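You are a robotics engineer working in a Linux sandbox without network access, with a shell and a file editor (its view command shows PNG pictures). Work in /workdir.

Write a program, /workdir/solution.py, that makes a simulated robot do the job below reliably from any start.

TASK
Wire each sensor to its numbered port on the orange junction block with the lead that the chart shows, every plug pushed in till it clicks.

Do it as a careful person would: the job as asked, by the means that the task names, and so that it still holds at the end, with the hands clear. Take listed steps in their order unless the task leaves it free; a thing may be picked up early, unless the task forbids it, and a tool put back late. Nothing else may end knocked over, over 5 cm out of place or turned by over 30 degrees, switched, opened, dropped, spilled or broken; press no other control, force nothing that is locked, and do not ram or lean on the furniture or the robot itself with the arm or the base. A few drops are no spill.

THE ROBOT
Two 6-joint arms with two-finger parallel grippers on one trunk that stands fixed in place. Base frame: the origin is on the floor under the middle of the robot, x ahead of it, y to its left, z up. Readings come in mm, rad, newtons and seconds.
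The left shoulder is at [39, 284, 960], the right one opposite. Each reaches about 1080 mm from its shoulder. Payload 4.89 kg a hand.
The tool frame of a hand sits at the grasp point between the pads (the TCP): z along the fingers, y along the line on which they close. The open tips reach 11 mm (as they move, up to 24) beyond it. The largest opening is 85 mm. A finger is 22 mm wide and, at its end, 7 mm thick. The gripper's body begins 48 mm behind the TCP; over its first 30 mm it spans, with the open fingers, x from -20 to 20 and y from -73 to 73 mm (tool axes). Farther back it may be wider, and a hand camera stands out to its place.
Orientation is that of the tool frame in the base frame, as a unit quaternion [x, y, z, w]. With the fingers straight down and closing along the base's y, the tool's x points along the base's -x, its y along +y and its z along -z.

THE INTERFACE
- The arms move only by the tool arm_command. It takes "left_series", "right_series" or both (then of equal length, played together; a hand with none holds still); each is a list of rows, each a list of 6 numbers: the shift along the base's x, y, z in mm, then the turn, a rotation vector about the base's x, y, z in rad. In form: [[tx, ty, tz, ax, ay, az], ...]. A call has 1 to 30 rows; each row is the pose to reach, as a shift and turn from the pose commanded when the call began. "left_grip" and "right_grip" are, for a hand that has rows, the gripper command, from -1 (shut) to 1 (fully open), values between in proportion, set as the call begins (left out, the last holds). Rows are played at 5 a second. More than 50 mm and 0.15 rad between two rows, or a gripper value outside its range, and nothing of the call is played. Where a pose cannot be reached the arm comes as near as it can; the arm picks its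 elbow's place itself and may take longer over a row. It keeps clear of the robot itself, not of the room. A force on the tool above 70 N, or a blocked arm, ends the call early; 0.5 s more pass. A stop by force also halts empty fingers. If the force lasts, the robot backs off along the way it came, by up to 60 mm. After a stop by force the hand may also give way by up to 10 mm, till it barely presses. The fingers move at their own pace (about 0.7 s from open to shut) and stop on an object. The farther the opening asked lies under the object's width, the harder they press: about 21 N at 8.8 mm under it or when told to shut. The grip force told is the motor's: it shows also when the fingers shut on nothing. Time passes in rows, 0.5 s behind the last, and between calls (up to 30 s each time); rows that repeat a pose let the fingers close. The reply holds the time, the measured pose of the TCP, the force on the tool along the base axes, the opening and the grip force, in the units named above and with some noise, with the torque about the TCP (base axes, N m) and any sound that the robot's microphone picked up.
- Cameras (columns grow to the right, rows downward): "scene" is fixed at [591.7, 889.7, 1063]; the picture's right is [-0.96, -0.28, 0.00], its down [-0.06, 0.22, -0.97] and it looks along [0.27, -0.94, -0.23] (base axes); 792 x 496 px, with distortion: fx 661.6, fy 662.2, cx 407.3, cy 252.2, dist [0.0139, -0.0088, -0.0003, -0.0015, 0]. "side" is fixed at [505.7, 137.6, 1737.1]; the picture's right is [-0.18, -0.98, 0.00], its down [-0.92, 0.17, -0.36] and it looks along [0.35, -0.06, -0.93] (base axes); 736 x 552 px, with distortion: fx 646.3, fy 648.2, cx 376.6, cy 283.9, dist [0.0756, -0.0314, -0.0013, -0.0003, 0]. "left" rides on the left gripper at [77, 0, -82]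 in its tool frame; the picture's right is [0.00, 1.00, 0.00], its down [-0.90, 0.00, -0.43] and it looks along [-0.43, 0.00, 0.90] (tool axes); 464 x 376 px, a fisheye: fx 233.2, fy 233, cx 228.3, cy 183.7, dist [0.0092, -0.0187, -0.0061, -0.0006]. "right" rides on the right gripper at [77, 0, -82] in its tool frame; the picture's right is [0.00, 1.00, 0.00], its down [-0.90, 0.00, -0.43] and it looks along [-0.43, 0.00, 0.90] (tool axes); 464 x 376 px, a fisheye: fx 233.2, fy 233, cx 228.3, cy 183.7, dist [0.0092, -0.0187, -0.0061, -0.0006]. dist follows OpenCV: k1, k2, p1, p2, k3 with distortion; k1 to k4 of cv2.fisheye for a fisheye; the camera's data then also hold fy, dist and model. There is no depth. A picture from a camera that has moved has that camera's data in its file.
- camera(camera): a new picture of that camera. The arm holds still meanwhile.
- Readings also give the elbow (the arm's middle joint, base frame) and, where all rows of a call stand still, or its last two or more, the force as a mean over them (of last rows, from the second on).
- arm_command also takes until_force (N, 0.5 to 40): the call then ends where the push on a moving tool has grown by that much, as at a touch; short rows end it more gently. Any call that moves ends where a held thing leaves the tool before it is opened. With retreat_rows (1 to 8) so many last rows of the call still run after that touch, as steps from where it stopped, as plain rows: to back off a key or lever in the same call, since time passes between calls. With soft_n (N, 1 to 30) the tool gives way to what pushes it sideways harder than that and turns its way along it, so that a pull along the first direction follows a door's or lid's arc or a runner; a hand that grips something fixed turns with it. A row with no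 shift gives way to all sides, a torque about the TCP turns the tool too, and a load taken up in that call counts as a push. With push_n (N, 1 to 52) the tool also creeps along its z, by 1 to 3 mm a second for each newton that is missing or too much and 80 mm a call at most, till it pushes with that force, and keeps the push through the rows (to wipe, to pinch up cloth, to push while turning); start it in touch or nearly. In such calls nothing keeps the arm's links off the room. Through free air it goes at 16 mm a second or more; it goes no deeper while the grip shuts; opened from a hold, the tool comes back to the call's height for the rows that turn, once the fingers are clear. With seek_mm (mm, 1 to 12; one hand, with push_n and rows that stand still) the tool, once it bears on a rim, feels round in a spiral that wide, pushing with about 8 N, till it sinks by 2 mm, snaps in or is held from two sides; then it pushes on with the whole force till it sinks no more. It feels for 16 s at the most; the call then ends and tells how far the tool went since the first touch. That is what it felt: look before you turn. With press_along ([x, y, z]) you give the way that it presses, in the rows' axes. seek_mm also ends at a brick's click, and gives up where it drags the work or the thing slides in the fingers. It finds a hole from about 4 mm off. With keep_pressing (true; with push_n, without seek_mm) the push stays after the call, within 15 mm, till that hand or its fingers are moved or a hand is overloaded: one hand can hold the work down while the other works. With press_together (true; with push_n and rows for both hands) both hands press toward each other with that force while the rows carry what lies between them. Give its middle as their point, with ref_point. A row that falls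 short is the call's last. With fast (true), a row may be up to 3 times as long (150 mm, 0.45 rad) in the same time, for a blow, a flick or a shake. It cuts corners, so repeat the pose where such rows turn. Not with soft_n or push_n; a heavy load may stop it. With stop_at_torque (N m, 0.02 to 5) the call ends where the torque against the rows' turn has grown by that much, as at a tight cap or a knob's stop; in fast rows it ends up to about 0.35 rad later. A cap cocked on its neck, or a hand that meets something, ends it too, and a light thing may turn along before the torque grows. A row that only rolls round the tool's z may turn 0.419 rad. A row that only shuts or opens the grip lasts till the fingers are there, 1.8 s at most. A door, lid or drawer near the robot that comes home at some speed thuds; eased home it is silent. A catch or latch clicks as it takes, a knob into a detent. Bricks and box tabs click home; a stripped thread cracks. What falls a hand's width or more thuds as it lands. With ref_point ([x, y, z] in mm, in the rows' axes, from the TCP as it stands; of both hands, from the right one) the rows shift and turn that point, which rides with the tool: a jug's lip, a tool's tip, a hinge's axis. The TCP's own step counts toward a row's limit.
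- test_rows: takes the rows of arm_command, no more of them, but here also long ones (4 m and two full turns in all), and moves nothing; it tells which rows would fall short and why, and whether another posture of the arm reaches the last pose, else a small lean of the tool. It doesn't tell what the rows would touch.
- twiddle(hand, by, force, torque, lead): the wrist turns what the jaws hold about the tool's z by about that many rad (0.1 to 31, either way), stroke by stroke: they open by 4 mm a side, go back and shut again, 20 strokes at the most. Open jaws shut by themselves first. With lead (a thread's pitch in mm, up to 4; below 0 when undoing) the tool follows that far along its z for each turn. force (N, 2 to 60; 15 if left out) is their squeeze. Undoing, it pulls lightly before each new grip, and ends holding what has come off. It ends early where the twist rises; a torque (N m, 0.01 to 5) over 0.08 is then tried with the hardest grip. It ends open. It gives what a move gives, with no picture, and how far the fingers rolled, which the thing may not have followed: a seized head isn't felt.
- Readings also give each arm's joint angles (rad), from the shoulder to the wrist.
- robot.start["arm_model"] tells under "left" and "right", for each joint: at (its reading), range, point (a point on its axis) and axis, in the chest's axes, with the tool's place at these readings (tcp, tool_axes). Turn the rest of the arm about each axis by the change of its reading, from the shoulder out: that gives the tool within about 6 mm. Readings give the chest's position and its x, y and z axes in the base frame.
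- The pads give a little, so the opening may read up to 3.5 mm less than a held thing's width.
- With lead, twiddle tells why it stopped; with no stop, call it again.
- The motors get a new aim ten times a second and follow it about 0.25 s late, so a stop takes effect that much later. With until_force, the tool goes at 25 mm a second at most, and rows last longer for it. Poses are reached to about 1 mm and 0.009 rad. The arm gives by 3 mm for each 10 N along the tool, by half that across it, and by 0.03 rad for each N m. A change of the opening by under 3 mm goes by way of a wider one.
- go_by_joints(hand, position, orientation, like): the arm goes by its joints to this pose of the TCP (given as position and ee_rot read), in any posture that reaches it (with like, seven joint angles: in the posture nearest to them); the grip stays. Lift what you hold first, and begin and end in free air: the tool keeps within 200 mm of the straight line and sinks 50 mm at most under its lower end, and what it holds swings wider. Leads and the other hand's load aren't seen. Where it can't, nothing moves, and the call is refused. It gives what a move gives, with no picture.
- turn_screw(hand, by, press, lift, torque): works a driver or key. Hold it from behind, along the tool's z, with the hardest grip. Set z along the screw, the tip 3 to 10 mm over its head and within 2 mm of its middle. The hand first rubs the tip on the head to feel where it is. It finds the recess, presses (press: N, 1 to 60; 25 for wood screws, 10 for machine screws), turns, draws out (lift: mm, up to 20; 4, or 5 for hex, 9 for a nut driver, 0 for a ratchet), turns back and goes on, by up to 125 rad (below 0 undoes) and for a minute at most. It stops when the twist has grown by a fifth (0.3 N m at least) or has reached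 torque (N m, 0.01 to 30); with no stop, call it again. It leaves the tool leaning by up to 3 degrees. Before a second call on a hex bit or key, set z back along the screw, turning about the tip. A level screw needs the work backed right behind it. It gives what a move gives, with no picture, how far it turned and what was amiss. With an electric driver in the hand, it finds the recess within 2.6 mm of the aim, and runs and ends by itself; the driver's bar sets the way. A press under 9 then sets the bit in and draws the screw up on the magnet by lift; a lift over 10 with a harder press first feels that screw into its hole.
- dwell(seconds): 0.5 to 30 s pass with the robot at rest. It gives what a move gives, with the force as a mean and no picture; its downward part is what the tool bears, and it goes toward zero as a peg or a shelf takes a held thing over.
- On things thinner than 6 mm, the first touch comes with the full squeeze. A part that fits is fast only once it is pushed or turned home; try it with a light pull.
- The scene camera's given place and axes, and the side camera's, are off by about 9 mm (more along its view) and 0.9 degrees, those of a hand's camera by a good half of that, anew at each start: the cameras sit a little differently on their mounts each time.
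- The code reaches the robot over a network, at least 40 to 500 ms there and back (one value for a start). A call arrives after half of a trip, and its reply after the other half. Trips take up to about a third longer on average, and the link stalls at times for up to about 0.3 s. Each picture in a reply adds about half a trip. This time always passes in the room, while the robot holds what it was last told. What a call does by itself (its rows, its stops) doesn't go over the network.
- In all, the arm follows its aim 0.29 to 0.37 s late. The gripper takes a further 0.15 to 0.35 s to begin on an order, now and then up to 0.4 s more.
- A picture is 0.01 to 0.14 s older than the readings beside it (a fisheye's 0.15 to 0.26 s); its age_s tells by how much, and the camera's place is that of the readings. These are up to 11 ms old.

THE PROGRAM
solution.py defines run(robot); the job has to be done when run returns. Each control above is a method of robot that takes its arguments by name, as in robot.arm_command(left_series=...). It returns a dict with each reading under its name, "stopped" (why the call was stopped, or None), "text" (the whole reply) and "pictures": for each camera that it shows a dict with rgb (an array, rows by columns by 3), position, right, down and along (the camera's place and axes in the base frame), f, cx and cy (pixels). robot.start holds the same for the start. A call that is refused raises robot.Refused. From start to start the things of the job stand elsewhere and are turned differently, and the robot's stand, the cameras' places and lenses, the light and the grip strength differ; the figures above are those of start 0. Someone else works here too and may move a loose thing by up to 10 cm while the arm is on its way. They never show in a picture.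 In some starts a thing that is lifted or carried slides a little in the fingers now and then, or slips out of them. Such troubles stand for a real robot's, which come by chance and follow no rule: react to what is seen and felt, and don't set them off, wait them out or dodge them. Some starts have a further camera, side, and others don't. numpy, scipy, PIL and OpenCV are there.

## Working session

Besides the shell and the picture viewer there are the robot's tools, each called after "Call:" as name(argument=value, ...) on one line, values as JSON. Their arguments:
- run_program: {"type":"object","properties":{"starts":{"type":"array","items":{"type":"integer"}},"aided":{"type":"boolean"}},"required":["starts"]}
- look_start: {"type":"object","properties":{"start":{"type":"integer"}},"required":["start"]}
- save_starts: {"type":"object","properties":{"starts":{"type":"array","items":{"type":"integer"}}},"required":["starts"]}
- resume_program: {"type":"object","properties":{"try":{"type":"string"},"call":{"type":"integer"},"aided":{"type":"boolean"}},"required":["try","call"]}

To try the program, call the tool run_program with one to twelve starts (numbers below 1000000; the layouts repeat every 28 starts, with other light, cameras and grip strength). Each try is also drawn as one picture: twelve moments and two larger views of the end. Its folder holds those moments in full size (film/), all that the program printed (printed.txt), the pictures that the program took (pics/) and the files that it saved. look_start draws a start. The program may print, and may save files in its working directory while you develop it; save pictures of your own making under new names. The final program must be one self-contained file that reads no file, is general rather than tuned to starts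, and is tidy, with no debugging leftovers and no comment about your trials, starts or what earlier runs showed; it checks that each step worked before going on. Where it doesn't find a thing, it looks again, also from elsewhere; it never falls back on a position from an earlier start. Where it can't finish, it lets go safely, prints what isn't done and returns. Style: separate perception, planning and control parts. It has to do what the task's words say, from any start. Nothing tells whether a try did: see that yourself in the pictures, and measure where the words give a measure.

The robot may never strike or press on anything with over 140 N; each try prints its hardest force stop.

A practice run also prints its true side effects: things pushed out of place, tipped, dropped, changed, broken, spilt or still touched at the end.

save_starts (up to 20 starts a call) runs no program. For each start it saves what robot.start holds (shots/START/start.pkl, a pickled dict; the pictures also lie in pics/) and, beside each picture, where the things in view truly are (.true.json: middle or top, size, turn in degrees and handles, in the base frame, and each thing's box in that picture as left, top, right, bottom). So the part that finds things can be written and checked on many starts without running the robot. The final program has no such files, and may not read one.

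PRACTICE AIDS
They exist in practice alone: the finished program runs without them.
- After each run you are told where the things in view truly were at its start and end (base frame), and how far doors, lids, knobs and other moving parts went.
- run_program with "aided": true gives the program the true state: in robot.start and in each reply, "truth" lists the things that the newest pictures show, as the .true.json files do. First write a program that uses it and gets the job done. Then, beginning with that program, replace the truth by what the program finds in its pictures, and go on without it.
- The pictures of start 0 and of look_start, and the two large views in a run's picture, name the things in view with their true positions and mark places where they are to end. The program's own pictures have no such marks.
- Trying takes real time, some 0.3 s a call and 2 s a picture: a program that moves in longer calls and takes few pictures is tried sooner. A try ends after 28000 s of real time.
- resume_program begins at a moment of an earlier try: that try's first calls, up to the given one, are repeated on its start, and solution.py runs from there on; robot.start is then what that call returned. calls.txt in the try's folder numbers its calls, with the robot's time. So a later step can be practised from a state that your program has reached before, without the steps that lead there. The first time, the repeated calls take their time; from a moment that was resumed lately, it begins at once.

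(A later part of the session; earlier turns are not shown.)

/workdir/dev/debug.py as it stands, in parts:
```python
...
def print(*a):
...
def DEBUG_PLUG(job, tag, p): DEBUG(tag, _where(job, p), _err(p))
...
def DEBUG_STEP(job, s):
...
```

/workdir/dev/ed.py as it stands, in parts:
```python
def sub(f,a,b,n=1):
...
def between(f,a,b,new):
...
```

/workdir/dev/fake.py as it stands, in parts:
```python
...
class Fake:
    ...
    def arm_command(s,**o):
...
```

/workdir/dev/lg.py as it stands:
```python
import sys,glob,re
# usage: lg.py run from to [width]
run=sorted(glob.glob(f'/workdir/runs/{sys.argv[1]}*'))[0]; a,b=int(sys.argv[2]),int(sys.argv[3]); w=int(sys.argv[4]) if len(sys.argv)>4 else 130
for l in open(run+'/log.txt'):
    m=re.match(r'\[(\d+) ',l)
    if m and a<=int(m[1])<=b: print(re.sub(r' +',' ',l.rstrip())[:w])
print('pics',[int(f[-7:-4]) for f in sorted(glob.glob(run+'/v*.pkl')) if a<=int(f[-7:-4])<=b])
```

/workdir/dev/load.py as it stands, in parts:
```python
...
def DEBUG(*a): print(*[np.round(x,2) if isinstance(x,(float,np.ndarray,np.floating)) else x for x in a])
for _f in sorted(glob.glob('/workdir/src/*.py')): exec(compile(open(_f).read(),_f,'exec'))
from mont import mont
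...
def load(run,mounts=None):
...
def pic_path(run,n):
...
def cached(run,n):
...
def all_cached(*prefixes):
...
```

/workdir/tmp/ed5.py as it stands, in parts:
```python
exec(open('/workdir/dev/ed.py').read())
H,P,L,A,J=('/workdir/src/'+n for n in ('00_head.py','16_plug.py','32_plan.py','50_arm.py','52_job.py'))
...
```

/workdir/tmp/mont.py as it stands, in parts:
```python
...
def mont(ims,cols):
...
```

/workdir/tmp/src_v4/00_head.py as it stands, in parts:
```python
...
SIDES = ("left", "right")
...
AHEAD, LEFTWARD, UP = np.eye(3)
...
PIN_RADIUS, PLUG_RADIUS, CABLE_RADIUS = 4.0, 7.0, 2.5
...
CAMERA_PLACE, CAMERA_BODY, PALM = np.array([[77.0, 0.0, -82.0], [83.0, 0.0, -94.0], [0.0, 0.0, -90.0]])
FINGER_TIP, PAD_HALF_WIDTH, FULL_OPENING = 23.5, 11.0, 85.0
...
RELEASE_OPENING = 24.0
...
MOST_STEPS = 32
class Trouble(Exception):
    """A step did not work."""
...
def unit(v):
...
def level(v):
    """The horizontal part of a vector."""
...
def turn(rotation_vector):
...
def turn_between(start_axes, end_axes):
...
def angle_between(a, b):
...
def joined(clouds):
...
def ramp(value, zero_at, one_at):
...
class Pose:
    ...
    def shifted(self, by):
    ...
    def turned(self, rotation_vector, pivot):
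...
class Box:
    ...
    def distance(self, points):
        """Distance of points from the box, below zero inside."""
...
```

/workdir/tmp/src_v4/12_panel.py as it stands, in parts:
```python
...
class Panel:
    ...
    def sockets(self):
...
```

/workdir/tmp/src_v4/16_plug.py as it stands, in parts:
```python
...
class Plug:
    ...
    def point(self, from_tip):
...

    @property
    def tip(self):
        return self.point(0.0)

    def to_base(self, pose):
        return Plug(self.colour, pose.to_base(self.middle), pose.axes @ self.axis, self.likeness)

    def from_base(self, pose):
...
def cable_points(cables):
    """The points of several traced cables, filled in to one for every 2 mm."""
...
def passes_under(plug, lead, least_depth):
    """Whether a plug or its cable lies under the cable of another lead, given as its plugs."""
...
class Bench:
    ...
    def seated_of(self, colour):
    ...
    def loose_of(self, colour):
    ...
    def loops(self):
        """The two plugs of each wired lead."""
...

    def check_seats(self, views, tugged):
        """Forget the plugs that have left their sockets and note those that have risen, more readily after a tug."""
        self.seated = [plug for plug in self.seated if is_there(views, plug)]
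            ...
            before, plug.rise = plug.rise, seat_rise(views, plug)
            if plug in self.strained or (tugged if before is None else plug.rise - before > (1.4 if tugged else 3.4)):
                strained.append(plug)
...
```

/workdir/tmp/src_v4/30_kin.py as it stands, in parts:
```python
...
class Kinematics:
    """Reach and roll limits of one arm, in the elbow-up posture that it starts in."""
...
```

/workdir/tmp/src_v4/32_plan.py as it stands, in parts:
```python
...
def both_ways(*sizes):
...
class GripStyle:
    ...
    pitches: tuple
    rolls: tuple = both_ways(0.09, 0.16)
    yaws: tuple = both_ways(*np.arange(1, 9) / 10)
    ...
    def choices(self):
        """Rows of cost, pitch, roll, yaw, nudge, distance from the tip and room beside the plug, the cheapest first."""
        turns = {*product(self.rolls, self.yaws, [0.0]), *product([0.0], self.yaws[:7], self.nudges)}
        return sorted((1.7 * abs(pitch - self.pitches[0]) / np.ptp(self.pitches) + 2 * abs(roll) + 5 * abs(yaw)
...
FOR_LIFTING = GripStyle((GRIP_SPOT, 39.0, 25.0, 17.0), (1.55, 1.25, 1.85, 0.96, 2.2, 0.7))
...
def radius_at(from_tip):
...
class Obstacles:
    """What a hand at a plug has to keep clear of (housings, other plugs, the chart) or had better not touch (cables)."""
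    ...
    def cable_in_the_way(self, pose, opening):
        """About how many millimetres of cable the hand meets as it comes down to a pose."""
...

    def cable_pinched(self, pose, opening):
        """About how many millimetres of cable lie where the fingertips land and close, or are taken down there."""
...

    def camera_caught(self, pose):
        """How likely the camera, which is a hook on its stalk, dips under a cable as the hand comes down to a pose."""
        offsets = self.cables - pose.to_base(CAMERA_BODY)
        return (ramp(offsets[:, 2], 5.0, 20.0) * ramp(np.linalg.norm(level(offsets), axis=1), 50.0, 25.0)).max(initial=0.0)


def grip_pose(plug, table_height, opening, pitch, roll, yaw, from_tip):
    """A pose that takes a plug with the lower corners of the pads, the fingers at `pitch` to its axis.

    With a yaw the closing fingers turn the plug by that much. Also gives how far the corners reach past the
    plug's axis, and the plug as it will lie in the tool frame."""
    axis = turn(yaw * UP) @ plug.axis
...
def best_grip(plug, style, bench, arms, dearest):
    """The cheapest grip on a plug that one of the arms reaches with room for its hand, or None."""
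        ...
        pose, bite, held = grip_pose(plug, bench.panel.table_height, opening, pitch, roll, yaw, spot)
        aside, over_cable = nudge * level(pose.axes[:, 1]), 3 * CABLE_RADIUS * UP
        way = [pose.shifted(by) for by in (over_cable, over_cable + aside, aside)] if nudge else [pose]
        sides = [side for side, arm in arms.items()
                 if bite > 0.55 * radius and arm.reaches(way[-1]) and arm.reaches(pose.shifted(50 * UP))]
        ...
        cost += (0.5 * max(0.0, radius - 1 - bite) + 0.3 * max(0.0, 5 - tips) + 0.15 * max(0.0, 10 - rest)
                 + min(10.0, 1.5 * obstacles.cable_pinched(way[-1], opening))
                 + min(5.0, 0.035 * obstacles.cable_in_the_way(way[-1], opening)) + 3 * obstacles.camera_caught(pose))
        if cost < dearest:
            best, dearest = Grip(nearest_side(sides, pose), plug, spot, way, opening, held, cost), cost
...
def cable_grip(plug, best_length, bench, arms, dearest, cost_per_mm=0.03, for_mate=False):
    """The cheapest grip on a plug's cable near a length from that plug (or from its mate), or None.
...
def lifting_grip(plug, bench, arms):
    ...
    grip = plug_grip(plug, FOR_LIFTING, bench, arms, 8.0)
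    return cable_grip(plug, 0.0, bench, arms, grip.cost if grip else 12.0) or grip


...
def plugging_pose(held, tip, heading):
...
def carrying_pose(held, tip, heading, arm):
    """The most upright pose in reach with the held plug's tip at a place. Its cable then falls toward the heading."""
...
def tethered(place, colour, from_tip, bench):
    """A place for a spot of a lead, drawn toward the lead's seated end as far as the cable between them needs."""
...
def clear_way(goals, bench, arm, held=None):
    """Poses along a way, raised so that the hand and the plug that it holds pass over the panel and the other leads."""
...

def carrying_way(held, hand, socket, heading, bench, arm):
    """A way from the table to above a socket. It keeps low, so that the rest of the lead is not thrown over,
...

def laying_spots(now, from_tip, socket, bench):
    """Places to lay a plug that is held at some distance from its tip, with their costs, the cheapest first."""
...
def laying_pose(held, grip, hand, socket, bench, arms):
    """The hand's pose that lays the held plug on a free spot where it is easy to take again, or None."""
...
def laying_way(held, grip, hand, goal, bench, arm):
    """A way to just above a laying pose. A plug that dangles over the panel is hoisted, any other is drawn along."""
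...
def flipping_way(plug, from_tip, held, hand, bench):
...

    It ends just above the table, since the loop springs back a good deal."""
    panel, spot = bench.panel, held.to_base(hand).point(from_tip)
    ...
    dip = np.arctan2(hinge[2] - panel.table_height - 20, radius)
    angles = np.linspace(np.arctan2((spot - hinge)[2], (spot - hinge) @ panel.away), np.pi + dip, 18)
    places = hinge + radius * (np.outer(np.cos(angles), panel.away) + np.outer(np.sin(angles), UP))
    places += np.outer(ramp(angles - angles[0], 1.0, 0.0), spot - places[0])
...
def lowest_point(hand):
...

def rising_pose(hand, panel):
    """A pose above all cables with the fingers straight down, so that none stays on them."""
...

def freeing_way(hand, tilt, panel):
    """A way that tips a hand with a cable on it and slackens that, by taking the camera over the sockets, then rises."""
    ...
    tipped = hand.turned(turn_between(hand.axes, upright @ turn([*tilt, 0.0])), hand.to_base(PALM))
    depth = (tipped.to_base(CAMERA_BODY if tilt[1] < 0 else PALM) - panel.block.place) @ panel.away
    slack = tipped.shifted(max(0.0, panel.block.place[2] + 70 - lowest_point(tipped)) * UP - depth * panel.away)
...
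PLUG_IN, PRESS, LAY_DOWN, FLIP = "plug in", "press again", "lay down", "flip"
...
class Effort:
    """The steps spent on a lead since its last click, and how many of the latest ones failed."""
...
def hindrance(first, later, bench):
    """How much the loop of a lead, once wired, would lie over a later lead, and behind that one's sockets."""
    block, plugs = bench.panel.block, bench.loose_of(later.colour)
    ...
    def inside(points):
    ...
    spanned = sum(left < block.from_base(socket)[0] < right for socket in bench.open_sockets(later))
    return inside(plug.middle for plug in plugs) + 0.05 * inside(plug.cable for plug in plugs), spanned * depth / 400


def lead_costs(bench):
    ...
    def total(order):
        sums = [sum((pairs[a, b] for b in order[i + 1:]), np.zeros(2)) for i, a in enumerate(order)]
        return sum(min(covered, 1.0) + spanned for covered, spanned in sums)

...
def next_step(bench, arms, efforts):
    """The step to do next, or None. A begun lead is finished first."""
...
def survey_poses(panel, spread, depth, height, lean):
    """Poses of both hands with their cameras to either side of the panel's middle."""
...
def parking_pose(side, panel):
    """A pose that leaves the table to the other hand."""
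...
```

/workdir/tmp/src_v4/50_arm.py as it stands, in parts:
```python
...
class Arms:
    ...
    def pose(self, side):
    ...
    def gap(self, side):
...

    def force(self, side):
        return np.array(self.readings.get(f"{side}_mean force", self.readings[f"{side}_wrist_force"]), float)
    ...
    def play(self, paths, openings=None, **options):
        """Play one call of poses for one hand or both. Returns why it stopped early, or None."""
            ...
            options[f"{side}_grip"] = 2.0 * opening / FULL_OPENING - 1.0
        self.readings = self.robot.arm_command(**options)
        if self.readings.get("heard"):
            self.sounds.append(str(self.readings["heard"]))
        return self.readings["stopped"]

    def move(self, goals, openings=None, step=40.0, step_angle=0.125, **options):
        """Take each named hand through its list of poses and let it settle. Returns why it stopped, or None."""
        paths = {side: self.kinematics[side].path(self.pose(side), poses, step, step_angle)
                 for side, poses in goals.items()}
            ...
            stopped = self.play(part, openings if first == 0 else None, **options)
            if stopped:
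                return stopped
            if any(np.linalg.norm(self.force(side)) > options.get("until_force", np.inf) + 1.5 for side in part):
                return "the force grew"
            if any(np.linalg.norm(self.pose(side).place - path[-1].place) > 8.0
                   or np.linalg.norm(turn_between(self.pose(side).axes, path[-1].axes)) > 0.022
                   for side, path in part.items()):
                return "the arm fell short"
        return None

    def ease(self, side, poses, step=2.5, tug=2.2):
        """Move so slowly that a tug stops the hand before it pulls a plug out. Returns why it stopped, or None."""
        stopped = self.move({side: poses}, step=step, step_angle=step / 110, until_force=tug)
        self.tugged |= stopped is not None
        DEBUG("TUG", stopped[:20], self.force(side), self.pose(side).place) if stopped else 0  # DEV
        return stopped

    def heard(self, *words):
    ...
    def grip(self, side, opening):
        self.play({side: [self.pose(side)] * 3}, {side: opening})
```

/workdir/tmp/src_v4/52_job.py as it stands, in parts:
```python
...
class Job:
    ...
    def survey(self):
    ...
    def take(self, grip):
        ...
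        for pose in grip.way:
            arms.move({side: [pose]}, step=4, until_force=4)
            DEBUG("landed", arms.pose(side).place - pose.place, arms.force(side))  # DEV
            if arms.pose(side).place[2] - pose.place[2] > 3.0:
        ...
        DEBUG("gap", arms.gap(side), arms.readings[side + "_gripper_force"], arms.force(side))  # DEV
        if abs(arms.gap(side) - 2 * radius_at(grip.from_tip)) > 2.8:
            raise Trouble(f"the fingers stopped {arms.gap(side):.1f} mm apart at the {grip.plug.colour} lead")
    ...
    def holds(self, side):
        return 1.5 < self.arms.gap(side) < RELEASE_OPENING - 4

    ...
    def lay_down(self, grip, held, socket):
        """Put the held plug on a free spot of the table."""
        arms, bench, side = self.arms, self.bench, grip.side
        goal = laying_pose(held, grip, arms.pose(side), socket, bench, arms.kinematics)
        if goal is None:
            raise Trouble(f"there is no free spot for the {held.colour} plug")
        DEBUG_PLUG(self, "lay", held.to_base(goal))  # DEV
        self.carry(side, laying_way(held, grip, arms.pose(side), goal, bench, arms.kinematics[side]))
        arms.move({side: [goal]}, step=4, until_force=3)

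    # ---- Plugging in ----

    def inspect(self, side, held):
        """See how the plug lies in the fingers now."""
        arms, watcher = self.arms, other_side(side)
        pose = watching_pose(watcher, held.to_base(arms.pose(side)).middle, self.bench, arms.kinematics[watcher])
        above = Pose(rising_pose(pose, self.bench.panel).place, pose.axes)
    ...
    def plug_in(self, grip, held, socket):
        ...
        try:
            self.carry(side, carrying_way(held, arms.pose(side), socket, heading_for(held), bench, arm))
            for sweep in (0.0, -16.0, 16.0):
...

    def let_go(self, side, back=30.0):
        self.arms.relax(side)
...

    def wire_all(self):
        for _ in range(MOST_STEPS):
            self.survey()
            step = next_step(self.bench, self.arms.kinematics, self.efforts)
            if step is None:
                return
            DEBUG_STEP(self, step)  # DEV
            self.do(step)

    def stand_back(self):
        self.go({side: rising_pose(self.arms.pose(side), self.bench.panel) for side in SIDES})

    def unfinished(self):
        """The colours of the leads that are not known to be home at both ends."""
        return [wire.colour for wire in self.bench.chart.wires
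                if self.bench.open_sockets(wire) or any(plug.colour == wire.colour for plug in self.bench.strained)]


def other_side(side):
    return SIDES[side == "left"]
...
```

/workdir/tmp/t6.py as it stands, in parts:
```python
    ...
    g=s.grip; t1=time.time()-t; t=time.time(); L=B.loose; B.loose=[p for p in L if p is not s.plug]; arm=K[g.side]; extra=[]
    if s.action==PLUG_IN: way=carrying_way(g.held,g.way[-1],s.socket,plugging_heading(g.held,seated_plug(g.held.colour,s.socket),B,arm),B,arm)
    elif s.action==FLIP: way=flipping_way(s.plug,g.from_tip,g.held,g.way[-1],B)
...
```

```bash
cd /workdir && cat > tmp/u2.py <<'E'
exec(open('/workdir/dev/load.py').read())
from itertools import combinations
def lead_pts(L): return joined([*(p.point(np.arange(0.,55,2)) for p in L),cable_points(p.cable for p in L)])
def dense(c): c=np.array(c); return joined(np.linspace(c[:-1],c[1:],20,endpoint=False))
hi=[]
for run,n in all_cached('012','016'):
    B,S,T=cached(run,n); out=[]
    top=max([(p.cable[:,2].max()-B.panel.block.place[2],p.colour) for p in B.plugs if len(p.cable)],default=(0,''))
    if top[0]>125: hi.append((run,n,round(top[0]),top[1]))
    cols=[w.colour for w in B.chart.wires if B.loose_of(w.colour)]
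    for a,b in combinations(cols,2):
        A,Bb=lead_pts(B.loose_of(a)),lead_pts(B.loose_of(b)); d,i=cKDTree(level(Bb)).query(level(A)); done=[]
        for k in np.argsort(d):
            if d[k]>2: break
            if all(np.linalg.norm(A[k]-q)>20 for q in done):
                done.append(A[k]); tr=[]
                for c in (a,b):
                    t=T.get(c+' lead'); 
                    if t: P=dense(t['corners']); tr.append(P[np.argmin(np.linalg.norm(level(P-A[k]),axis=1)),2])
                out.append(f"{a[:3]}-{b[:3]} {A[k,2]-Bb[i[k],2]:.0f}/{tr[0]-tr[1] if len(tr)==2 else np.nan:.0f}")
    if out: print(run,n,*out,sep=' | ')
print(hi)
E
python3 tmp/u2.py | cut -c1-400
```

```text
012_start2 | 83 | blu-yel -20/0
012_start3 | 30 | blu-gre -4/-5
012_start5 | 83 | pur-blu -3/-24
012_start6 | 30 | bla-yel 0/1 | bla-yel 0/0 | bla-yel 0/2 | bla-yel -0/3
012_start6 | 88 | pur-blu -8/-26 | bla-yel 0/2 | bla-yel 0/0 | bla-yel 0/1
012_start6 | 141 | bla-yel 0/2 | bla-yel 0/0 | bla-yel 0/1
012_start6 | 180 | bla-yel -0/2 | bla-yel 0/1 | bla-yel 0/0
012_start7 | 86 | pur-blu -4/-26
012_start7 | 350 | bla-yel 2/0 | bla-yel 0/2
012_start7 | 408 | bla-yel 0/2 | bla-yel -2/0
012_start7 | 445 | bla-yel -0/2 | gre-yel 31/33
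012_start7 | 493 | bla-yel 0/2 | bla-yel -1/0
012_start7 | 531 | bla-yel -1/0 | bla-yel 0/2
012_start7 | 583 | bla-yel 0/1 | bla-yel -8/-16
012_start8 | 33 | bla-yel -10/-8 | bla-yel -9/-10
012_start8 | 89 | bla-yel -10/-8 | bla-yel -11/-10
012_start8 | 147 | bla-yel -10/-10 | bla-yel -10/-8
012_start8 | 190 | bla-yel -10/-9 | bla-yel -7/-8
012_start8 | 246 | bla-yel -9/-10 | bla-yel -9/-8
012_start8 | 305 | bla-yel -10/-8 | bla-yel -10/-10
012_start8 | 390 | bla-yel -11/-8 | bla-yel -9/-10
012_start8 | 448 | bla-yel -3/-1 | bla-yel -3/-2 | gre-yel -4/49
012_start8 | 503 | bla-yel -1/-1 | bla-yel -1/-2
012_start8 | 542 | bla-yel -1/-1 | bla-yel -1/-2
012_start8 | 598 | bla-yel -4/12
012_start9 | 30 | blu-gre -4/-5
012_start9 | 227 | pur-gre 11/8
016_start10 | 461 | blu-gre 51/45 | blu-gre 18/53
016_start10 | 501 | blu-gre 57/48 | blu-gre 14/56 | blu-gre 0/49
016_start10 | 543 | blu-gre 11/50 | blu-gre 51/45 | blu-gre -0/41
016_start11 | 83 | blu-gre -4/20
016_start12 | 33 | bla-yel -6/-8 | bla-yel -0/-2 | bla-yel -5/-1 | bla-yel -7/-6
016_start12 | 91 | pur-blu -5/-27 | bla-yel -7/-6 | bla-yel -7/-8 | bla-yel -5/-1 | bla-yel -0/-2
016_start12 | 148 | bla-yel 0/-2 | bla-yel -4/-6 | bla-yel -4/-1 | bla-yel -7/-8
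016_start12 | 193 | bla-yel -7/-6 | bla-yel -8/-8 | bla-yel -0/-2 | bla-yel -5/-1
016_start12 | 229 | bla-yel 1/-5
016_start12 | 477 | pur-bla -2/-46
016_start2 | 30 | blu-gre -4/-5
016_start2 | 83 | blu-yel -22/5
016_start2 | 144 | blu-gre -4/82
016_start2 | 182 | blu-gre -4/82
016_start4 | 237 | pur-bla -2/-24
016_start7 | 85 | pur-blu -3/-27
016_start8 | 33 | bla-yel -8/-8 | bla-yel -12/-10
016_start8 | 91 | bla-yel -11/-10 | bla-yel -8/-8
016_start8 | 148 | bla-yel -8/-8 | bla-yel -9/-10
016_start8 | 209 | bla-yel -7/-8 | bla-yel -11/-10
016_start8 | 244 | bla-yel -11/-10
016_start8 | 302 | bla-yel 8/2 | bla-yel -7/-4 | bla-yel 26/23
016_start8 | 439 | bla-gre 117/82 | bla-gre 4/82
016_start8 | 612 | gre-yel 4/2
[('012_start0', 175, 140, 'blue'), ('012_start0', 228, 140, 'blue'), ('012_start0', 286, 138, 'blue'), ('012_start0', 384, 160, 'purple'), ('012_start0', 437, 161, 'purple'), ('012_start0', 476, 161, 'purple'), ('012_start0', 514, 161, 'purple'), ('012_start2', 201, 127, 'blue'), ('012_start5', 173, 142, 'blue'), ('012_start5', 228, 142, 'blue'), ('012_start5', 284, 139, 'blue'), ('012_start5', 33
```

```bash
cd /workdir && sed -i 's/top\[0\]>125/top[0]>150/' tmp/u2.py && python3 tmp/u2.py | tail -1; python3 dev/lg.py 016_start2 272 322 150 | grep -v THERE;  python3 dev/lg.py 016_start8 148 209 150 | grep -v THERE; python3 dev/lg.py 016_start12 336 385 150 | grep -v THERE
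```

```text
[('012_start0', 384, 160, 'purple'), ('012_start0', 437, 161, 'purple'), ('012_start0', 476, 161, 'purple'), ('012_start0', 514, 161, 'purple'), ('012_start7', 531, 204, 'green'), ('012_start7', 583, 204, 'green'), ('012_start8', 390, 199, 'purple'), ('012_start8', 448, 200, 'purple'), ('012_start8', 542, 210, 'green'), ('012_start8', 598, 209, 'green'), ('016_start8', 353, 187, 'black'), ('016_start8', 383, 174, 'black'), ('016_start8', 414, 175, 'black')]
[272 859s] survey 8 pur(86,155,0;101)0.67 pur(78,199,0;100)0.65 bla(-205,94,0;-76)0.68 bla(-216,137,0;-77)0.63 gre(217,84,0;89)0.63 gre(218,129,0;88)0
[272 859s] STEP right blu(240,0,50;-180)0.00 FLIP cost 1.6 at 255 open 26 pitch 89 yaw 0 roll -0
[277 884s] grip cost 1.6 at 255 open 26 pitch 89 yaw 0 roll -0
[278 886s] landed [ 0.61 -0.56 -0.58] [-0.8 0.4 -0.7]
[279 888s] gap 2.9 28.7 [-0.15 0.18 0.16]
[292 950s] TUG stopped in row 20 (r [1.7 0.3 0.4] [ 562. -269.2 801.1]
[322 1045s] survey 8 pur(86,155,0;101)0.69 pur(78,199,0;101)0.67 bla(-205,94,0;-76)0.68 bla(-216,137,0;-77)0.63 gre(217,83,0;89)0.72 gre(218,129,0;89)
[322 1045s] STEP left bla(-216,137,0;-77)0.63 PLUG IN 175 cost 1.9 at 33 open 20 pitch 45 yaw 0 roll 0 NUDGE
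pics [272, 293, 294, 312, 313, 315, 316, 318, 319, 321, 322]
[148 440s] survey 10 pur(205,171,0;111)0.77 pur(190,213,0;111)0.73 bla(-175,106,0;-104)0.65 bla(-164,149,0;-103)0.49 gre(268,62,0;88)0.72 gre(270,107,
[148 440s] STEP right blu(240,-0,51;-180)0.00 FLIP cost 2.0 at 255 open 26 pitch 106 yaw 0 roll 0
[154 467s] grip cost 2.0 at 255 open 26 pitch 106 yaw 0 roll 0
[155 469s] landed [ 0.34 -0.35 -0.33] [ 0.1 -0.2 -0.2]
[156 471s] gap 3.0 28.8 [-0.14 0.05 0. ]
[170 537s] TUG stopped in row 20 (r [1.4 0.7 0. ] [ 612.5 -321.5 798.9]
[183 587s] TUG stopped in row 19 (r [ 0.5 0.1 -2. ] [ 800.8 -256.1 1011.3]
[209 649s] survey 10 pur(205,171,0;111)0.78 pur(190,213,0;111)0.76 bla(-175,106,0;-104)0.65 bla(-164,149,1;-102)0.48 gre(270,107,0;88)0.76 gre(268,62,
[209 649s] STEP left bla(-164,149,1;-102)0.48 LAY DOWN 175 cost 3.0 at 71 open 20 pitch 89 yaw 0 roll -16
pics [148, 171, 172, 184, 185, 196, 197, 199, 200, 202, 203, 205, 206, 208, 209]
[336 984s] survey 8 pur(166,159,0;81)0.69 pur(174,203,0;81)0.68 bla(-264,67,0;-52)0.57 bla(-297,63,0;-35)0.54 gre(247,85,0;66)0.68 gre(266,126,0;66)0.
[336 984s] STEP left yel(-240,-0,50;-180)0.00 FLIP cost 2.0 at 239 open 26 pitch 106 yaw 0 roll -0
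[341 1003s] grip cost 2.0 at 239 open 26 pitch 106 yaw 0 roll -0
[342 1005s] landed [ 0.47 0.23 -0.76] [-1.2 0.3 -0.1]
[343 1007s] gap 3.8 20.6 [ 0.09 0.06 -0.14]
[355 1061s] TUG stopped in row 20 (l [1.4 0.1 0.3] [624.2 166.4 799.6]
[385 1145s] survey 8 pur(166,159,0;80)0.68 pur(174,203,0;81)0.67 bla(-264,67,0;-53)0.58 bla(-297,63,0;-35)0.54 gre(247,85,0;66)0.68 gre(266,126,0;66)0
[385 1145s] STEP left bla(-297,63,0;-35)0.54 PLUG IN 175 cost 2.8 at 33 open 26 pitch 45 yaw 0 roll -0 NUDGE
pics [336, 356, 357, 375, 376, 378, 379, 381, 382, 384, 385]
```

```bash
cd /workdir && python3 dev/cloud.py 012_start7:531 012_start8:390 012_start8:542 && cp tmp/a.png tmp/b.png && python3 - <<'E'
exec(open('/workdir/dev/load.py').read())
ims=[cv2.imread(pic_path(r,n)) for r,n in (('016_start2',294),('016_start8',172),('016_start12',356))]
a=mont(ims,3); b=cv2.imread('/workdir/tmp/b.png'); a=cv2.resize(a,(b.shape[1],int(a.shape[0]*b.shape[1]/a.shape[1])))
cv2.imwrite('/workdir/tmp/a.png',np.vstack([b,a]))
E
```

```text
(no output)
```

View /workdir/tmp/a.png

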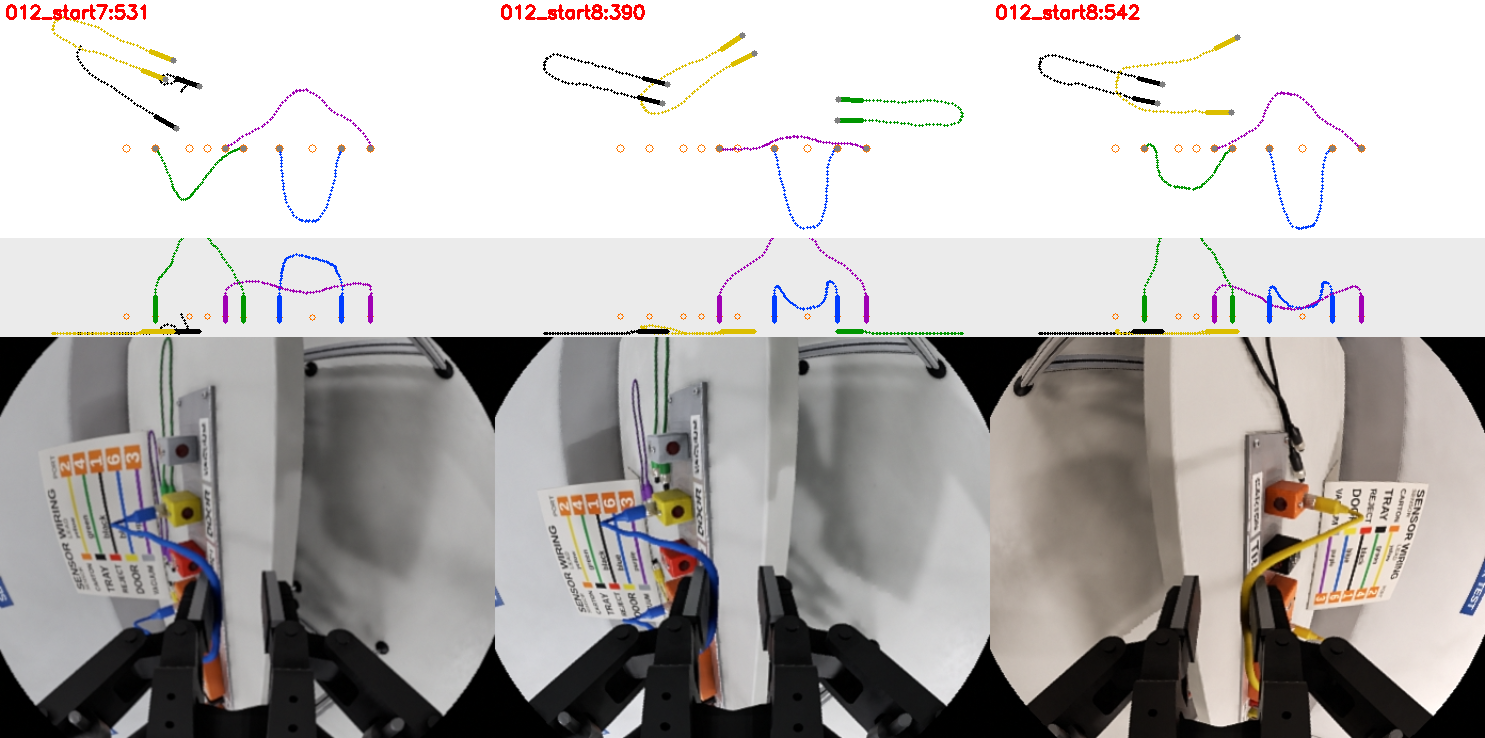

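```bash
cd /workdir && cat > tmp/ed6.py <<'E'
exec(open('/workdir/dev/ed.py').read())
P,A,J,G='src/32_plan.py','src/50_arm.py','src/52_job.py','src/16_plug.py'
# grips
sub(P,"rolls: tuple = both_ways(0.09, 0.16)","rolls: tuple = both_ways(0.08, 0.13)")
sub(P,"*product([0.0], self.yaws[:7], self.nudges)}","*product(self.rolls[:3], self.yaws[:7], self.nudges)}")
sub(P,"""        aside, over_cable = nudge * level(pose.axes[:, 1]), 3 * CABLE_RADIUS * UP
        way = [pose.shifted(by) for by in (over_cable, over_cable + aside, aside)] if nudge else [pose]
""","""        aside, over_cable = nudge * level(pose.axes[:, 1]), 2.3 * CABLE_RADIUS * UP
        way = [pose.shifted(by) for by in (over_cable, over_cable + aside + 2.5 * unit(aside), aside)] if nudge else [pose]
""")
between(P,"    def cable_pinched(","    def camera_caught(",'''    def cable_between(self, pose, opening, heights):
        """About how many millimetres of cable lie, at some heights, over where the fingertips land and close."""
        sweep = Box(Pose((FINGER_TIP - 19) * UP, np.eye(3)), np.array([PAD_HALF_WIDTH, opening / 2 + 7.4, 19]))
        lowered = pose.from_base(self.cables[:, None] - np.outer(heights, UP))
        return 2 * ramp(sweep.distance(lowered).min(axis=1), 4.0, 1.0).sum()

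''')
sub(P,"""        return (ramp(offsets[:, 2], 5.0, 20.0) * ramp(np.linalg.norm(level(offsets), axis=1), 50.0, 25.0)).max(initial=0.0)
""",'''        return (ramp(offsets[:, 2], 5.0, 20.0) * ramp(np.linalg.norm(level(offsets), axis=1), 50.0, 25.0)).max(initial=0.0)

    def cable_cost(self, pose, opening):
        """The cost of the cables that a hand would pinch, close round, brush or hook as it comes down to a pose."""
        return (min(10.0, 1.5 * self.cable_between(pose, opening, (-CABLE_RADIUS, 15.0)))
                + min(6.0, 0.12 * self.cable_between(pose, opening - 15, (50.0, 80.0, 110.0)))
                + min(5.0, 0.035 * self.cable_in_the_way(pose, opening)) + 3 * self.camera_caught(pose))
''')
sub(P,"""                 + min(10.0, 1.5 * obstacles.cable_pinched(way[-1], opening))
                 + min(5.0, 0.035 * obstacles.cable_in_the_way(way[-1], opening)) + 3 * obstacles.camera_caught(pose))
""","""                 + obstacles.cable_cost(way[-1], opening))
""")
sub(P,"""    return cable_grip(plug, 0.0, bench, arms, grip.cost if grip else 12.0) or grip
""","""    return (cable_grip(plug, 0.0, bench, arms, grip.cost if grip else 12.0) or grip
            or best_grip(plug, FOR_LIFTING, bench, arms, 25.0))
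""")
# carrying
between(P,"def carrying_way(","def laying_spots(",'''def rounding_depth(plug, bench):
    """How far from the panel a loose plug has to pass, so that its cable comes out from under the wired loops."""
    return max((bench.panel.block.from_base(joined(end.cable for end in loop))[:, 1].max() + 40
                for loop in bench.loops if passes_under(plug, loop, 4.0)), default=0.0)


def carrying_way(held, grip, hand, socket, heading, bench, arm):
    """A way from the table to above a socket. It keeps low, so that the rest of the lead is not thrown over,
    and passes between the panel and the lead's own cable, so that this gets no curl."""
    block, plug = bench.panel.block, held.to_base(hand)
    start, end = block.from_base(plug.tip), block.from_base(socket)
    height = 55.0 if bench.seated_of(held.colour) else 25.0
    best_depth = max(start[1], 150.0) if plug.axis @ (socket - plug.tip) > 0 else start[1] - 110
    if any((block.from_base(mate.middle)[0] - start[0]) * (end[0] - block.from_base(mate.middle)[0]) > 0
           for mate in bench.seated_of(held.colour)):
        best_depth = 170.0
    least_depth = rounding_depth(grip.plug, bench)
    outward = np.clip(least_depth - max(start[1], 0.0), 0.0, 40.0) * bench.panel.away
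    choices = []
    for depth in np.unique(np.maximum(np.arange(0.0, 201, 40), least_depth)):
        tips = [tethered(block.to_base(np.array([start[0] + share * (end[0] - start[0]), depth, height])),
                         held.colour, 0.0, bench) for share in (0.35, 0.85)]
        way = clear_way([hand.shifted(max(20.0, 15 - start[2]) * UP + outward),
                         *(carrying_pose(held, tip, bench.panel.away, arm) for tip in tips),
                         plugging_pose(held, socket + (height + 5) * UP, heading)], bench, arm, held)
        choices.append((max(pose.place[2] for pose in way) + 0.25 * abs(depth - best_depth), way))
    return min(choices, key=lambda choice: choice[0])[1]


''')
sub(J,"carrying_way(held, arms.pose(side), socket,","carrying_way(held, grip, arms.pose(side), socket,")
# flip
sub(P,"    It ends just above the table, since the loop springs back a good deal.\"\"\"","    It dips to the table, since the loop springs back a good deal, and comes up again, so that the cable is let go slack.\"\"\"")
sub(P,"""    angles = np.linspace(np.arctan2((spot - hinge)[2], (spot - hinge) @ panel.away), np.pi + dip, 18)
""","""    angles = np.append(np.linspace(np.arctan2((spot - hinge)[2], (spot - hinge) @ panel.away), np.pi + dip, 18), np.pi)
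""")
sub(P,"""def rising_pose(""",'''def sinking_way(held, hand, bench, arm):
    """A way straight down, as near to the table as the other things allow."""
    return clear_way([hand.shifted(min(0.0, bench.panel.table_height + 30 - lowest_point(hand)) * UP)], bench, arm, held)


def rising_pose(''')
between(P,"def freeing_way(","    depth = (tipped",'''def tipped_pose(hand, tilt, panel):
    """The hand, turned about its palm to a tilt from upright: a turn about the tool's x and one about its y."""
    return hand.turned(turn_between(hand.axes, rising_pose(hand, panel).axes @ turn([*tilt, 0.0])), hand.to_base(PALM))


def freeing_way(hand, tilt, panel):
    """A way that tips a hand with a cable on it and slackens that, by taking the camera over the sockets, then rises."""
    tipped = tipped_pose(hand, tilt, panel)
''')
# order
sub(P,'''    """How much the loop of a lead, once wired, would lie over a later lead, and behind that one's sockets."""''',
'''    """How much the loop of a lead, once wired, would lie over a later lead, and what else speaks against this order:
    a loop behind the later lead's sockets, or that lead lying on top of the first."""''')
sub(P,"""    return inside(plug.middle for plug in plugs) + 0.05 * inside(plug.cable for plug in plugs), spanned * depth / 400
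""","""    buried = any(passes_under(plug, plugs, 6.0) for plug in bench.loose_of(first.colour))
    return (inside(plug.middle for plug in plugs) + 0.05 * inside(plug.cable for plug in plugs),
            spanned * depth / 400 + 1.3 * buried)
""")
sub(P,"min(covered, 1.0) + spanned for covered, spanned in sums","min(covered, 1.0) + rest for covered, rest in sums")
# seats
sub(G,'''and note those that have risen, more readily after a tug."""''','''and, after a tug, note those that may have risen."""''')
sub(G,"(tugged if before is None else plug.rise - before > (1.4 if tugged else 3.4))","(tugged and (before is None or plug.rise - before > 1.4))")
sub(G,"""    def check_seats(""",'''    @property
    def missing(self):
        """The number of plugs that are not accounted for."""
        return 2 * len(self.chart.wires) - len(self.plugs)

    def check_seats(''')
# arms
sub(A,"""    def force(self, side):""","""    def squeeze(self, side):
        return self.readings[f"{side}_gripper_force"]

    def force(self, side):""")
sub(A,"""        self.readings = self.robot.arm_command(**options)
        if self.readings.get("heard"):
            self.sounds.append(str(self.readings["heard"]))
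""","""        try:
            self.readings = self.robot.arm_command(**options)
        except self.robot.Refused as refusal:
            return f"it was refused ({refusal})"
        if self.readings.get("heard"):
            self.sounds.append(str(self.readings["heard"]))
            self.tugged |= "pop" in self.sounds[-1]
""")
sub(A,"""        self.tugged |= stopped is not None
        DEBUG("TUG", stopped[:20], self.force(side), self.pose(side).place) if stopped else 0  # DEV
        return stopped
""",'''        if stopped:
            DEBUG("TUG", stopped[:20], self.force(side), self.pose(side).place)  # DEV
            self.tugged = True
            self.give_way(side)
        return stopped

    def give_way(self, side):
        """Follow what pulls or pushes a hand till that is slack."""
        for _ in range(5):
            if np.linalg.norm(self.force(side)) > 2.0:
                self.move({side: [self.pose(side).shifted(7 * unit(self.force(side)))]}, step=2.5, until_force=3)
''')
sub(A,"""        self.play({side: [self.pose(side)] * 3}, {side: opening})
""",'''        """Open or close the fingers. A jolt halts them, so the order may have to be given again."""
        for rise in (0.0, 1.0, 1.0):
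            if not self.play({side: [self.pose(side).shifted(rise * UP)] * 3}, {side: opening}):
                return
''')
# job
sub(J,"""            arms.move({side: [pose]}, step=4, until_force=4)
""","""            if arms.move({side: [pose]}, step=4, until_force=4):
                arms.move({side: [pose]}, step=2, until_force=4)
""")
sub(J,"""        if abs(arms.gap(side) - 2 * radius_at(grip.from_tip)) > 2.8:""","""        if not self.holds(side) or abs(arms.gap(side) - 2 * radius_at(grip.from_tip)) > 2.8:""")
sub(J,"return 1.5 < self.arms.gap(side) < RELEASE_OPENING - 4","return 1.5 < self.arms.gap(side) < RELEASE_OPENING - 4 and self.arms.squeeze(side) > 8")
between(J,"        goal = laying_pose(held, grip","    # ---- Plugging in",'''        goal = laying_pose(held, grip, arms.pose(side), socket, bench, arms.kinematics)
        try:
            if goal is None:
                raise Trouble(f"there is no free spot for the {held.colour} plug")
            DEBUG_PLUG(self, "lay", held.to_base(goal))  # DEV
            self.carry(side, laying_way(held, grip, arms.pose(side), goal, bench, arms.kinematics[side]))
        except Trouble:
            if self.holds(side):
                arms.ease(side, sinking_way(held, arms.pose(side), bench, arms.kinematics[side]))
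            raise
        arms.move({side: [goal]}, step=4, until_force=3)

''')
sub(J,'''"""Put the held plug on a free spot of the table."""''','''"""Put the held plug on a free spot of the table or, failing that, lower it where it is."""''')
sub(J,"""    def let_go(self, side, back=30.0):""",'''    def shed(self, side):
        """Tip a hand to all sides over the table, so that a loose lead that hangs on it slides off."""
        panel = self.bench.panel
        poses = survey_poses(panel, 200, -30, 300, 0.0)
        self.go({side: poses[side], other_side(side): parking_pose(other_side(side), panel)})
        for tilt, opening in FREEING_TRIES:
            self.go({side: tipped_pose(poses[side], tilt, panel)}, {side: opening})

    def let_go(self, side, back=30.0):''')
between(J,"    def wire_all(self):","    def stand_back(",'''    def wire_all(self):
        """Look and act in turn, till nothing is left that can be done."""
        step, missing = None, 0
        for _ in range(MOST_STEPS):
            try:
                self.survey()
                if step and self.bench.missing > missing:
                    DEBUG("NOTE", "SHED")  # DEV
                    self.shed(step.grip.side)
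                    self.survey()
                step, missing = next_step(self.bench, self.arms.kinematics, self.efforts), self.bench.missing
                if step is None:
                    return
                DEBUG_STEP(self, step)  # DEV
                self.do(step)
            except Trouble as trouble:
                print(f"Going on: {trouble}.")

''')
E
python3 tmp/ed6.py && sed -i 's/carrying_way(g.held,g.way\[-1\]/carrying_way(g.held,g,g.way[-1]/' tmp/t6.py && sh dev/build.sh && cat dev/fake.py
```

```text
# usage: fake.py RUN:n ...   smoke test: does the next step of a recorded survey with a mock robot
exec(open('/workdir/dev/load.py').read())
import builtins,traceback
os.makedirs('/tmp/fk',exist_ok=True); os.chdir('/tmp/fk')
for f in glob.glob('/tmp/fk/*'): os.remove(f)
exec(open('/workdir/dev/debug.py').read())
class Fake:
    class Refused(Exception): pass
    def __init__(s,run,n):
        s.start=pickle.load(open('/workdir/shots/0/start.pkl','rb')); s.r={k:v for k,v in s.start.items() if k!='pictures'}; s.run=run; s.rows=0
        ks=[int(f[-7:-4]) for f in sorted(glob.glob(rdir(run)+'/v*.pkl'))]
        s.P={k:pickle.load(open(f'{rdir(run)}/v{k:03d}.pkl','rb')) for k in ks if n-16<=k<=n+int(os.environ.get('W',22))}; s.stop=int(os.environ.get('STOP',0)); s.n=0; s.gap=14.4
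    def camera(s,camera):
        P=Pose(np.array(s.r[camera+'_position']),Rotation.from_quat(s.r[camera+'_ee_rot']).as_matrix()).to_base(CAMERA_PLACE)
        k=min((k for k in s.P if s.P[k]['side']==camera),key=lambda k:np.linalg.norm(s.P[k]['pic']['position']-P)+k*0.01)
        d=raw(s.run,k); return dict(pictures={camera:d['pic']},truth=d['truth'])
    def arm_command(s,**o):
        r=s.r=dict(s.r); r['stopped']=None; r['heard']=None; s.n+=1
        for side in SIDES:
            if side+'_series' in o:
                R=np.array(o[side+'_series']); assert 1<=len(R)<=30 and np.isfinite(R).all(); D=np.diff(np.vstack([np.zeros(6),R]),axis=0)
                if np.linalg.norm(D[:,:3],axis=1).max()>50 or (Rotation.from_rotvec(R[:,3:])*Rotation.from_rotvec(R[:,3:]-D[:,3:]).inv()).magnitude().max()>.15: raise s.Refused('long row')
                r[side+'_position']=r[side+'_position']+R[-1,:3]; r[side+'_ee_rot']=(Rotation.from_rotvec(R[-1,3:])*Rotation.from_quat(r[side+'_ee_rot'])).as_quat(); n=len(R)
                if side+'_grip' in o: r[side+'_finger_gap']=max(s.gap,(o[side+'_grip']+1)*42.5)
        r['clock']+=n*.2+.8
        if 'push_n' in o: r['heard']='snap'
        if s.stop and o.get('until_force',9)<3 and s.n%s.stop==0: r['stopped']='touch'
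        return r
for a in sys.argv[1:]:
    name,n=a.split(':'); B,V,S=bench_of(name,int(n)); R=Fake(name,int(n)); j=Job(R); DEBUG_START(j); j.bench=B; j.mounts=S['mounts']
    t=time.time(); j.survey(); s=next_step(B,j.arms.kinematics,j.efforts)
    if s: DEBUG_STEP(j,s); R.gap=14.4 if s.grip.from_tip<45 else 3.6; j.do(s)
    elif hasattr(j,'finish'): j.finish()
    DEBUG('done',a,time.time()-t)
os.system("grep -E 'STEP|PRINT|done|TUG|close' log.txt | cut -c1-140")
```

```bash
cd /workdir && sed -i "s#glob.glob('/workdir/src/\*.py')#glob.glob(__import__('os').environ.get('SRC','/workdir/src')+'/*.py')#" dev/load.py && sed -i "s/r\[side+'_finger_gap'\]=max(s.gap,(o\[side+'_grip'\]+1)\*42.5)/r[side+'_finger_gap']=max(s.gap,(o[side+'_grip']+1)*42.5); r[side+'_gripper_force']=20*(o[side+'_grip']<-.9)/" dev/fake.py && cat > tmp/u3.py <<'E'
exec(open('/workdir/dev/load.py').read())
st=pickle.load(open('/workdir/shots/0/start.pkl','rb')); K={s:Kinematics(s,st) for s in SIDES}
for run,n in all_cached(*sys.argv[1:]):
    B,S,T=cached(run,n); E=defaultdict(Effort,{k:Effort(*v) for k,v in S['efforts'].items()}); s=next_step(B,K,E)
    if s is None: print(run,n,None); continue
    g=s.grip
    print(run,n,s.action,f"{g.side[0]} {g.plug.colour[:3]} {B.panel.block.from_base(s.plug.middle)[:2].round()} at {g.from_tip:.0f} p{np.degrees(angle_between(g.held.axis, UP)):.0f} way {len(g.way)} c{g.cost:.0f}",f"round {rounding_depth(g.plug,B):.0f}" if 'rounding_depth' in globals() and s.action==PLUG_IN and rounding_depth(g.plug,B) else '',flush=True)
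E
(SRC=/workdir/tmp/src_v4 python3 tmp/u3.py 016 > tmp/old.txt &  python3 tmp/u3.py 016 > tmp/new.txt; wait); diff tmp/old.txt tmp/new.txt | grep '^[<>]' | sed 's/016_start//'
```

```text
< 0 30 plug in r blu [-47.  73.] at 33 p55 way 1 c2 
< 0 83 plug in r blu [-54. 122.] at 33 p45 way 1 c1 
> 0 30 plug in r blu [-47.  73.] at 33 p45 way 1 c2 
> 0 83 plug in r blu [-54. 122.] at 33 p45 way 1 c2 
< 0 451 plug in l gre [155.  66.] at 33 p45 way 1 c5 
> 0 451 plug in l gre [155.  66.] at 33 p45 way 3 c6 round 197
< 0 538 plug in l gre [-67. 117.] at 33 p45 way 1 c4 
> 0 538 plug in l gre [-67. 117.] at 33 p55 way 1 c4 
< 10 30 lay down l blu [-76.  64.] at 33 p89 way 3 c3 
> 10 30 plug in l blu [-76.  64.] at 33 p64 way 3 c5 
< 10 170 flip r blu [241.  -0.] at 255 p106 way 1 c3 
< 10 211 flip r blu [241.  -0.] at 247 p126 way 1 c5 
< 10 260 flip r blu [241.  -0.] at 255 p126 way 1 c5 
> 10 170 flip r blu [241.  -0.] at 223 p126 way 1 c6 
> 10 211 flip l blu [241.  -0.] at 255 p106 way 1 c6 
> 10 260 flip l blu [241.  -0.] at 255 p106 way 1 c6 
< 10 910 plug in l gre [167.  65.] at 38 p45 way 1 c7 
> 10 910 plug in l gre [167.  65.] at 38 p45 way 1 c7 round 188
< 11 488 plug in l gre [155.  78.] at 33 p45 way 1 c3 
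> 11 488 plug in l gre [155.  78.] at 33 p45 way 1 c4 round 191
< 11 595 plug in r pur [150. 239.] at 38 p55 way 3 c4 
> 11 595 plug in r pur [150. 239.] at 38 p45 way 3 c4 
< 12 33 plug in r blu [-51.  85.] at 33 p45 way 1 c1 
> 12 33 plug in l yel [-19. 177.] at 33 p45 way 1 c0 
< 12 193 lay down l bla [-176.  127.] at 135 p126 way 1 c5 
> 12 193 plug in l yel [-19. 177.] at 33 p45 way 1 c0 
< 12 385 plug in l bla [-297.   63.] at 33 p45 way 3 c3 
> 12 385 plug in l bla [-297.   63.] at 38 p45 way 3 c3 
< 12 595 plug in r gre [166.  75.] at 33 p45 way 1 c5 
> 12 595 plug in r gre [166.  75.] at 33 p45 way 1 c5 round 175
< 13 474 plug in r gre [154. 108.] at 33 p45 way 1 c4 
< 13 504 plug in r gre [155. 107.] at 33 p45 way 1 c4 
> 13 474 plug in r gre [154. 108.] at 33 p45 way 1 c4 round 190
> 13 504 plug in r gre [155. 107.] at 33 p45 way 1 c4 round 191
< 2 597 plug in l gre [156.  62.] at 33 p45 way 1 c6 
> 2 597 plug in l gre [156.  62.] at 33 p45 way 1 c6 round 185
< 4 454 plug in l gre [157.  70.] at 33 p45 way 1 c5 
> 4 454 plug in l gre [157.  70.] at 33 p45 way 3 c7 round 191
< 4 552 lay down r gre [152.  53.] at 39 p106 way 1 c3 
< 4 588 plug in l gre [121. 110.] at 33 p45 way 1 c0 
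> 4 552 lay down r gre [152.  53.] at 33 p89 way 1 c3 
> 4 588 plug in l gre [121. 110.] at 33 p45 way 1 c0 round 149
< 7 477 plug in r gre [151. 121.] at 33 p45 way 1 c4 
> 7 477 plug in r gre [151. 121.] at 33 p45 way 1 c4 round 191
< 8 209 lay down l bla [-164.  149.] at 71 p89 way 1 c3 
< 8 244 plug in l bla [-217.  180.] at 33 p45 way 1 c0 
> 8 209 plug in l yel [ 32. 198.] at 38 p45 way 1 c2 
> 8 244 plug in l yel [ 31. 198.] at 38 p45 way 1 c2 
< 8 439 lay down r bla [377.  32.] at 17 p126 way 1 c4 
> 8 439 lay down r bla [377.  32.] at 17 p126 way 3 c5 
< 8 666 plug in r yel [245. 120.] at 33 p55 way 1 c1 
> 8 666 plug in r yel [245. 120.] at 33 p55 way 1 c1 round 48
< 8 806 plug in l yel [ 45. 114.] at 33 p45 way 1 c0 
> 8 806 plug in l yel [ 45. 114.] at 33 p45 way 1 c0 round 48
```

```bash
cd /workdir && cat > tmp/u4.py <<'E'
exec(open('/workdir/dev/load.py').read())
st=pickle.load(open('/workdir/shots/0/start.pkl','rb')); K={s:Kinematics(s,st) for s in SIDES}
for a in sys.argv[1:]:
    run,n=a.split(':'); B,S,T=cached(run,int(n)); s=next_step(B,K,defaultdict(Effort)); g=s.grip; O=Obstacles(B,g.plug,g.from_tip); p=g.way[-1]
    print(a,s.action,g.from_tip,round(g.cost,1),B.panel.block.from_base(g.plug.point(g.from_tip)).round(),O.cable_between(p,g.opening,(-2.5,15.)),O.cable_between(p,g.opening-15,(50.,80,110)),O.cable_in_the_way(p,g.opening),O.camera_caught(p))
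E
python3 tmp/u4.py 016_start10:170 016_start10:211 016_start10:260 016_start0:135 016_start11:137 016_start0:451 016_start4:454; python3 tmp/t6.py 016_start0:451 016_start2:597 016_start12:595 016_start10:30 016_start12:33 016_start8:209| cut -c1-150
```

```text
016_start10:170 flip 223.0 5.7 [155. 105.  29.] 0.0 0.0 40 0.0
016_start10:211 flip 255.0 6.1 [138. 116.  -8.] 0.0 8.918157204931145 52 0.0
016_start10:260 flip 255.0 6.2 [136. 114.  -6.] 0.0 10.958283224649982 50 0.0
016_start0:135 flip 255.0 2.4 [191. 171.  74.] 0.0 0.0 0 0.0
016_start11:137 flip 279.0 3.3 [215. 139. -37.] 0.0 0.0 0 0.0
016_start0:451 plug in 33.0 6.2 [150.  66. -33.] 0.0 0.2831121273877443 74 0.0
016_start4:454 plug in 33.0 6.5 [151.  71. -33.] 0.0 2.1949696056635313 94 0.0
016_start0:451 {'pur': 10.4, 'gre': 3.4}
   plug in left green [150.  66. -33.] cost 6.2 at 33 open 20 pitch 45 yaw 0 way 3 13.3 0.1 unreach 6
016_start2:597 {'pur': 10.4, 'gre': 3.4}
   plug in left green [151.  63. -33.] cost 6.2 at 33 open 20 pitch 45 yaw 0 way 1 15.7 0.2 unreach 6
016_start12:595 {'pur': 10.4, 'gre': 3.4}
   plug in right green [161.  75. -33.] cost 5.1 at 33 open 26 pitch 45 yaw 0 way 1 13.1 0.2 unreach 8
016_start10:30 {'pur': 38.3, 'blu': 26.7, 'bla': 33.4, 'gre': 35.2, 'yel': 35.7}
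   plug in left blue [-70.  64. -33.] cost 5.3 at 33 open 20 pitch 64 yaw 0 way 3 11.3 0.2 unreach 1
016_start12:33 {'pur': 46.1, 'blu': 35.7, 'bla': 43.8, 'gre': 44.2, 'yel': 35.7}
   plug in left yellow [-24. 175. -33.] cost 0.0 at 33 open 26 pitch 45 yaw 0 way 1 0.6 0.2 unreach 0
016_start8:209 {'pur': 30.6, 'bla': 26.4, 'gre': 32.3, 'yel': 23.8}
   plug in left yellow [ 23. 192. -33.] cost 2.0 at 38 open 32 pitch 45 yaw 17 way 1 0.3 0.2 unreach 0
```

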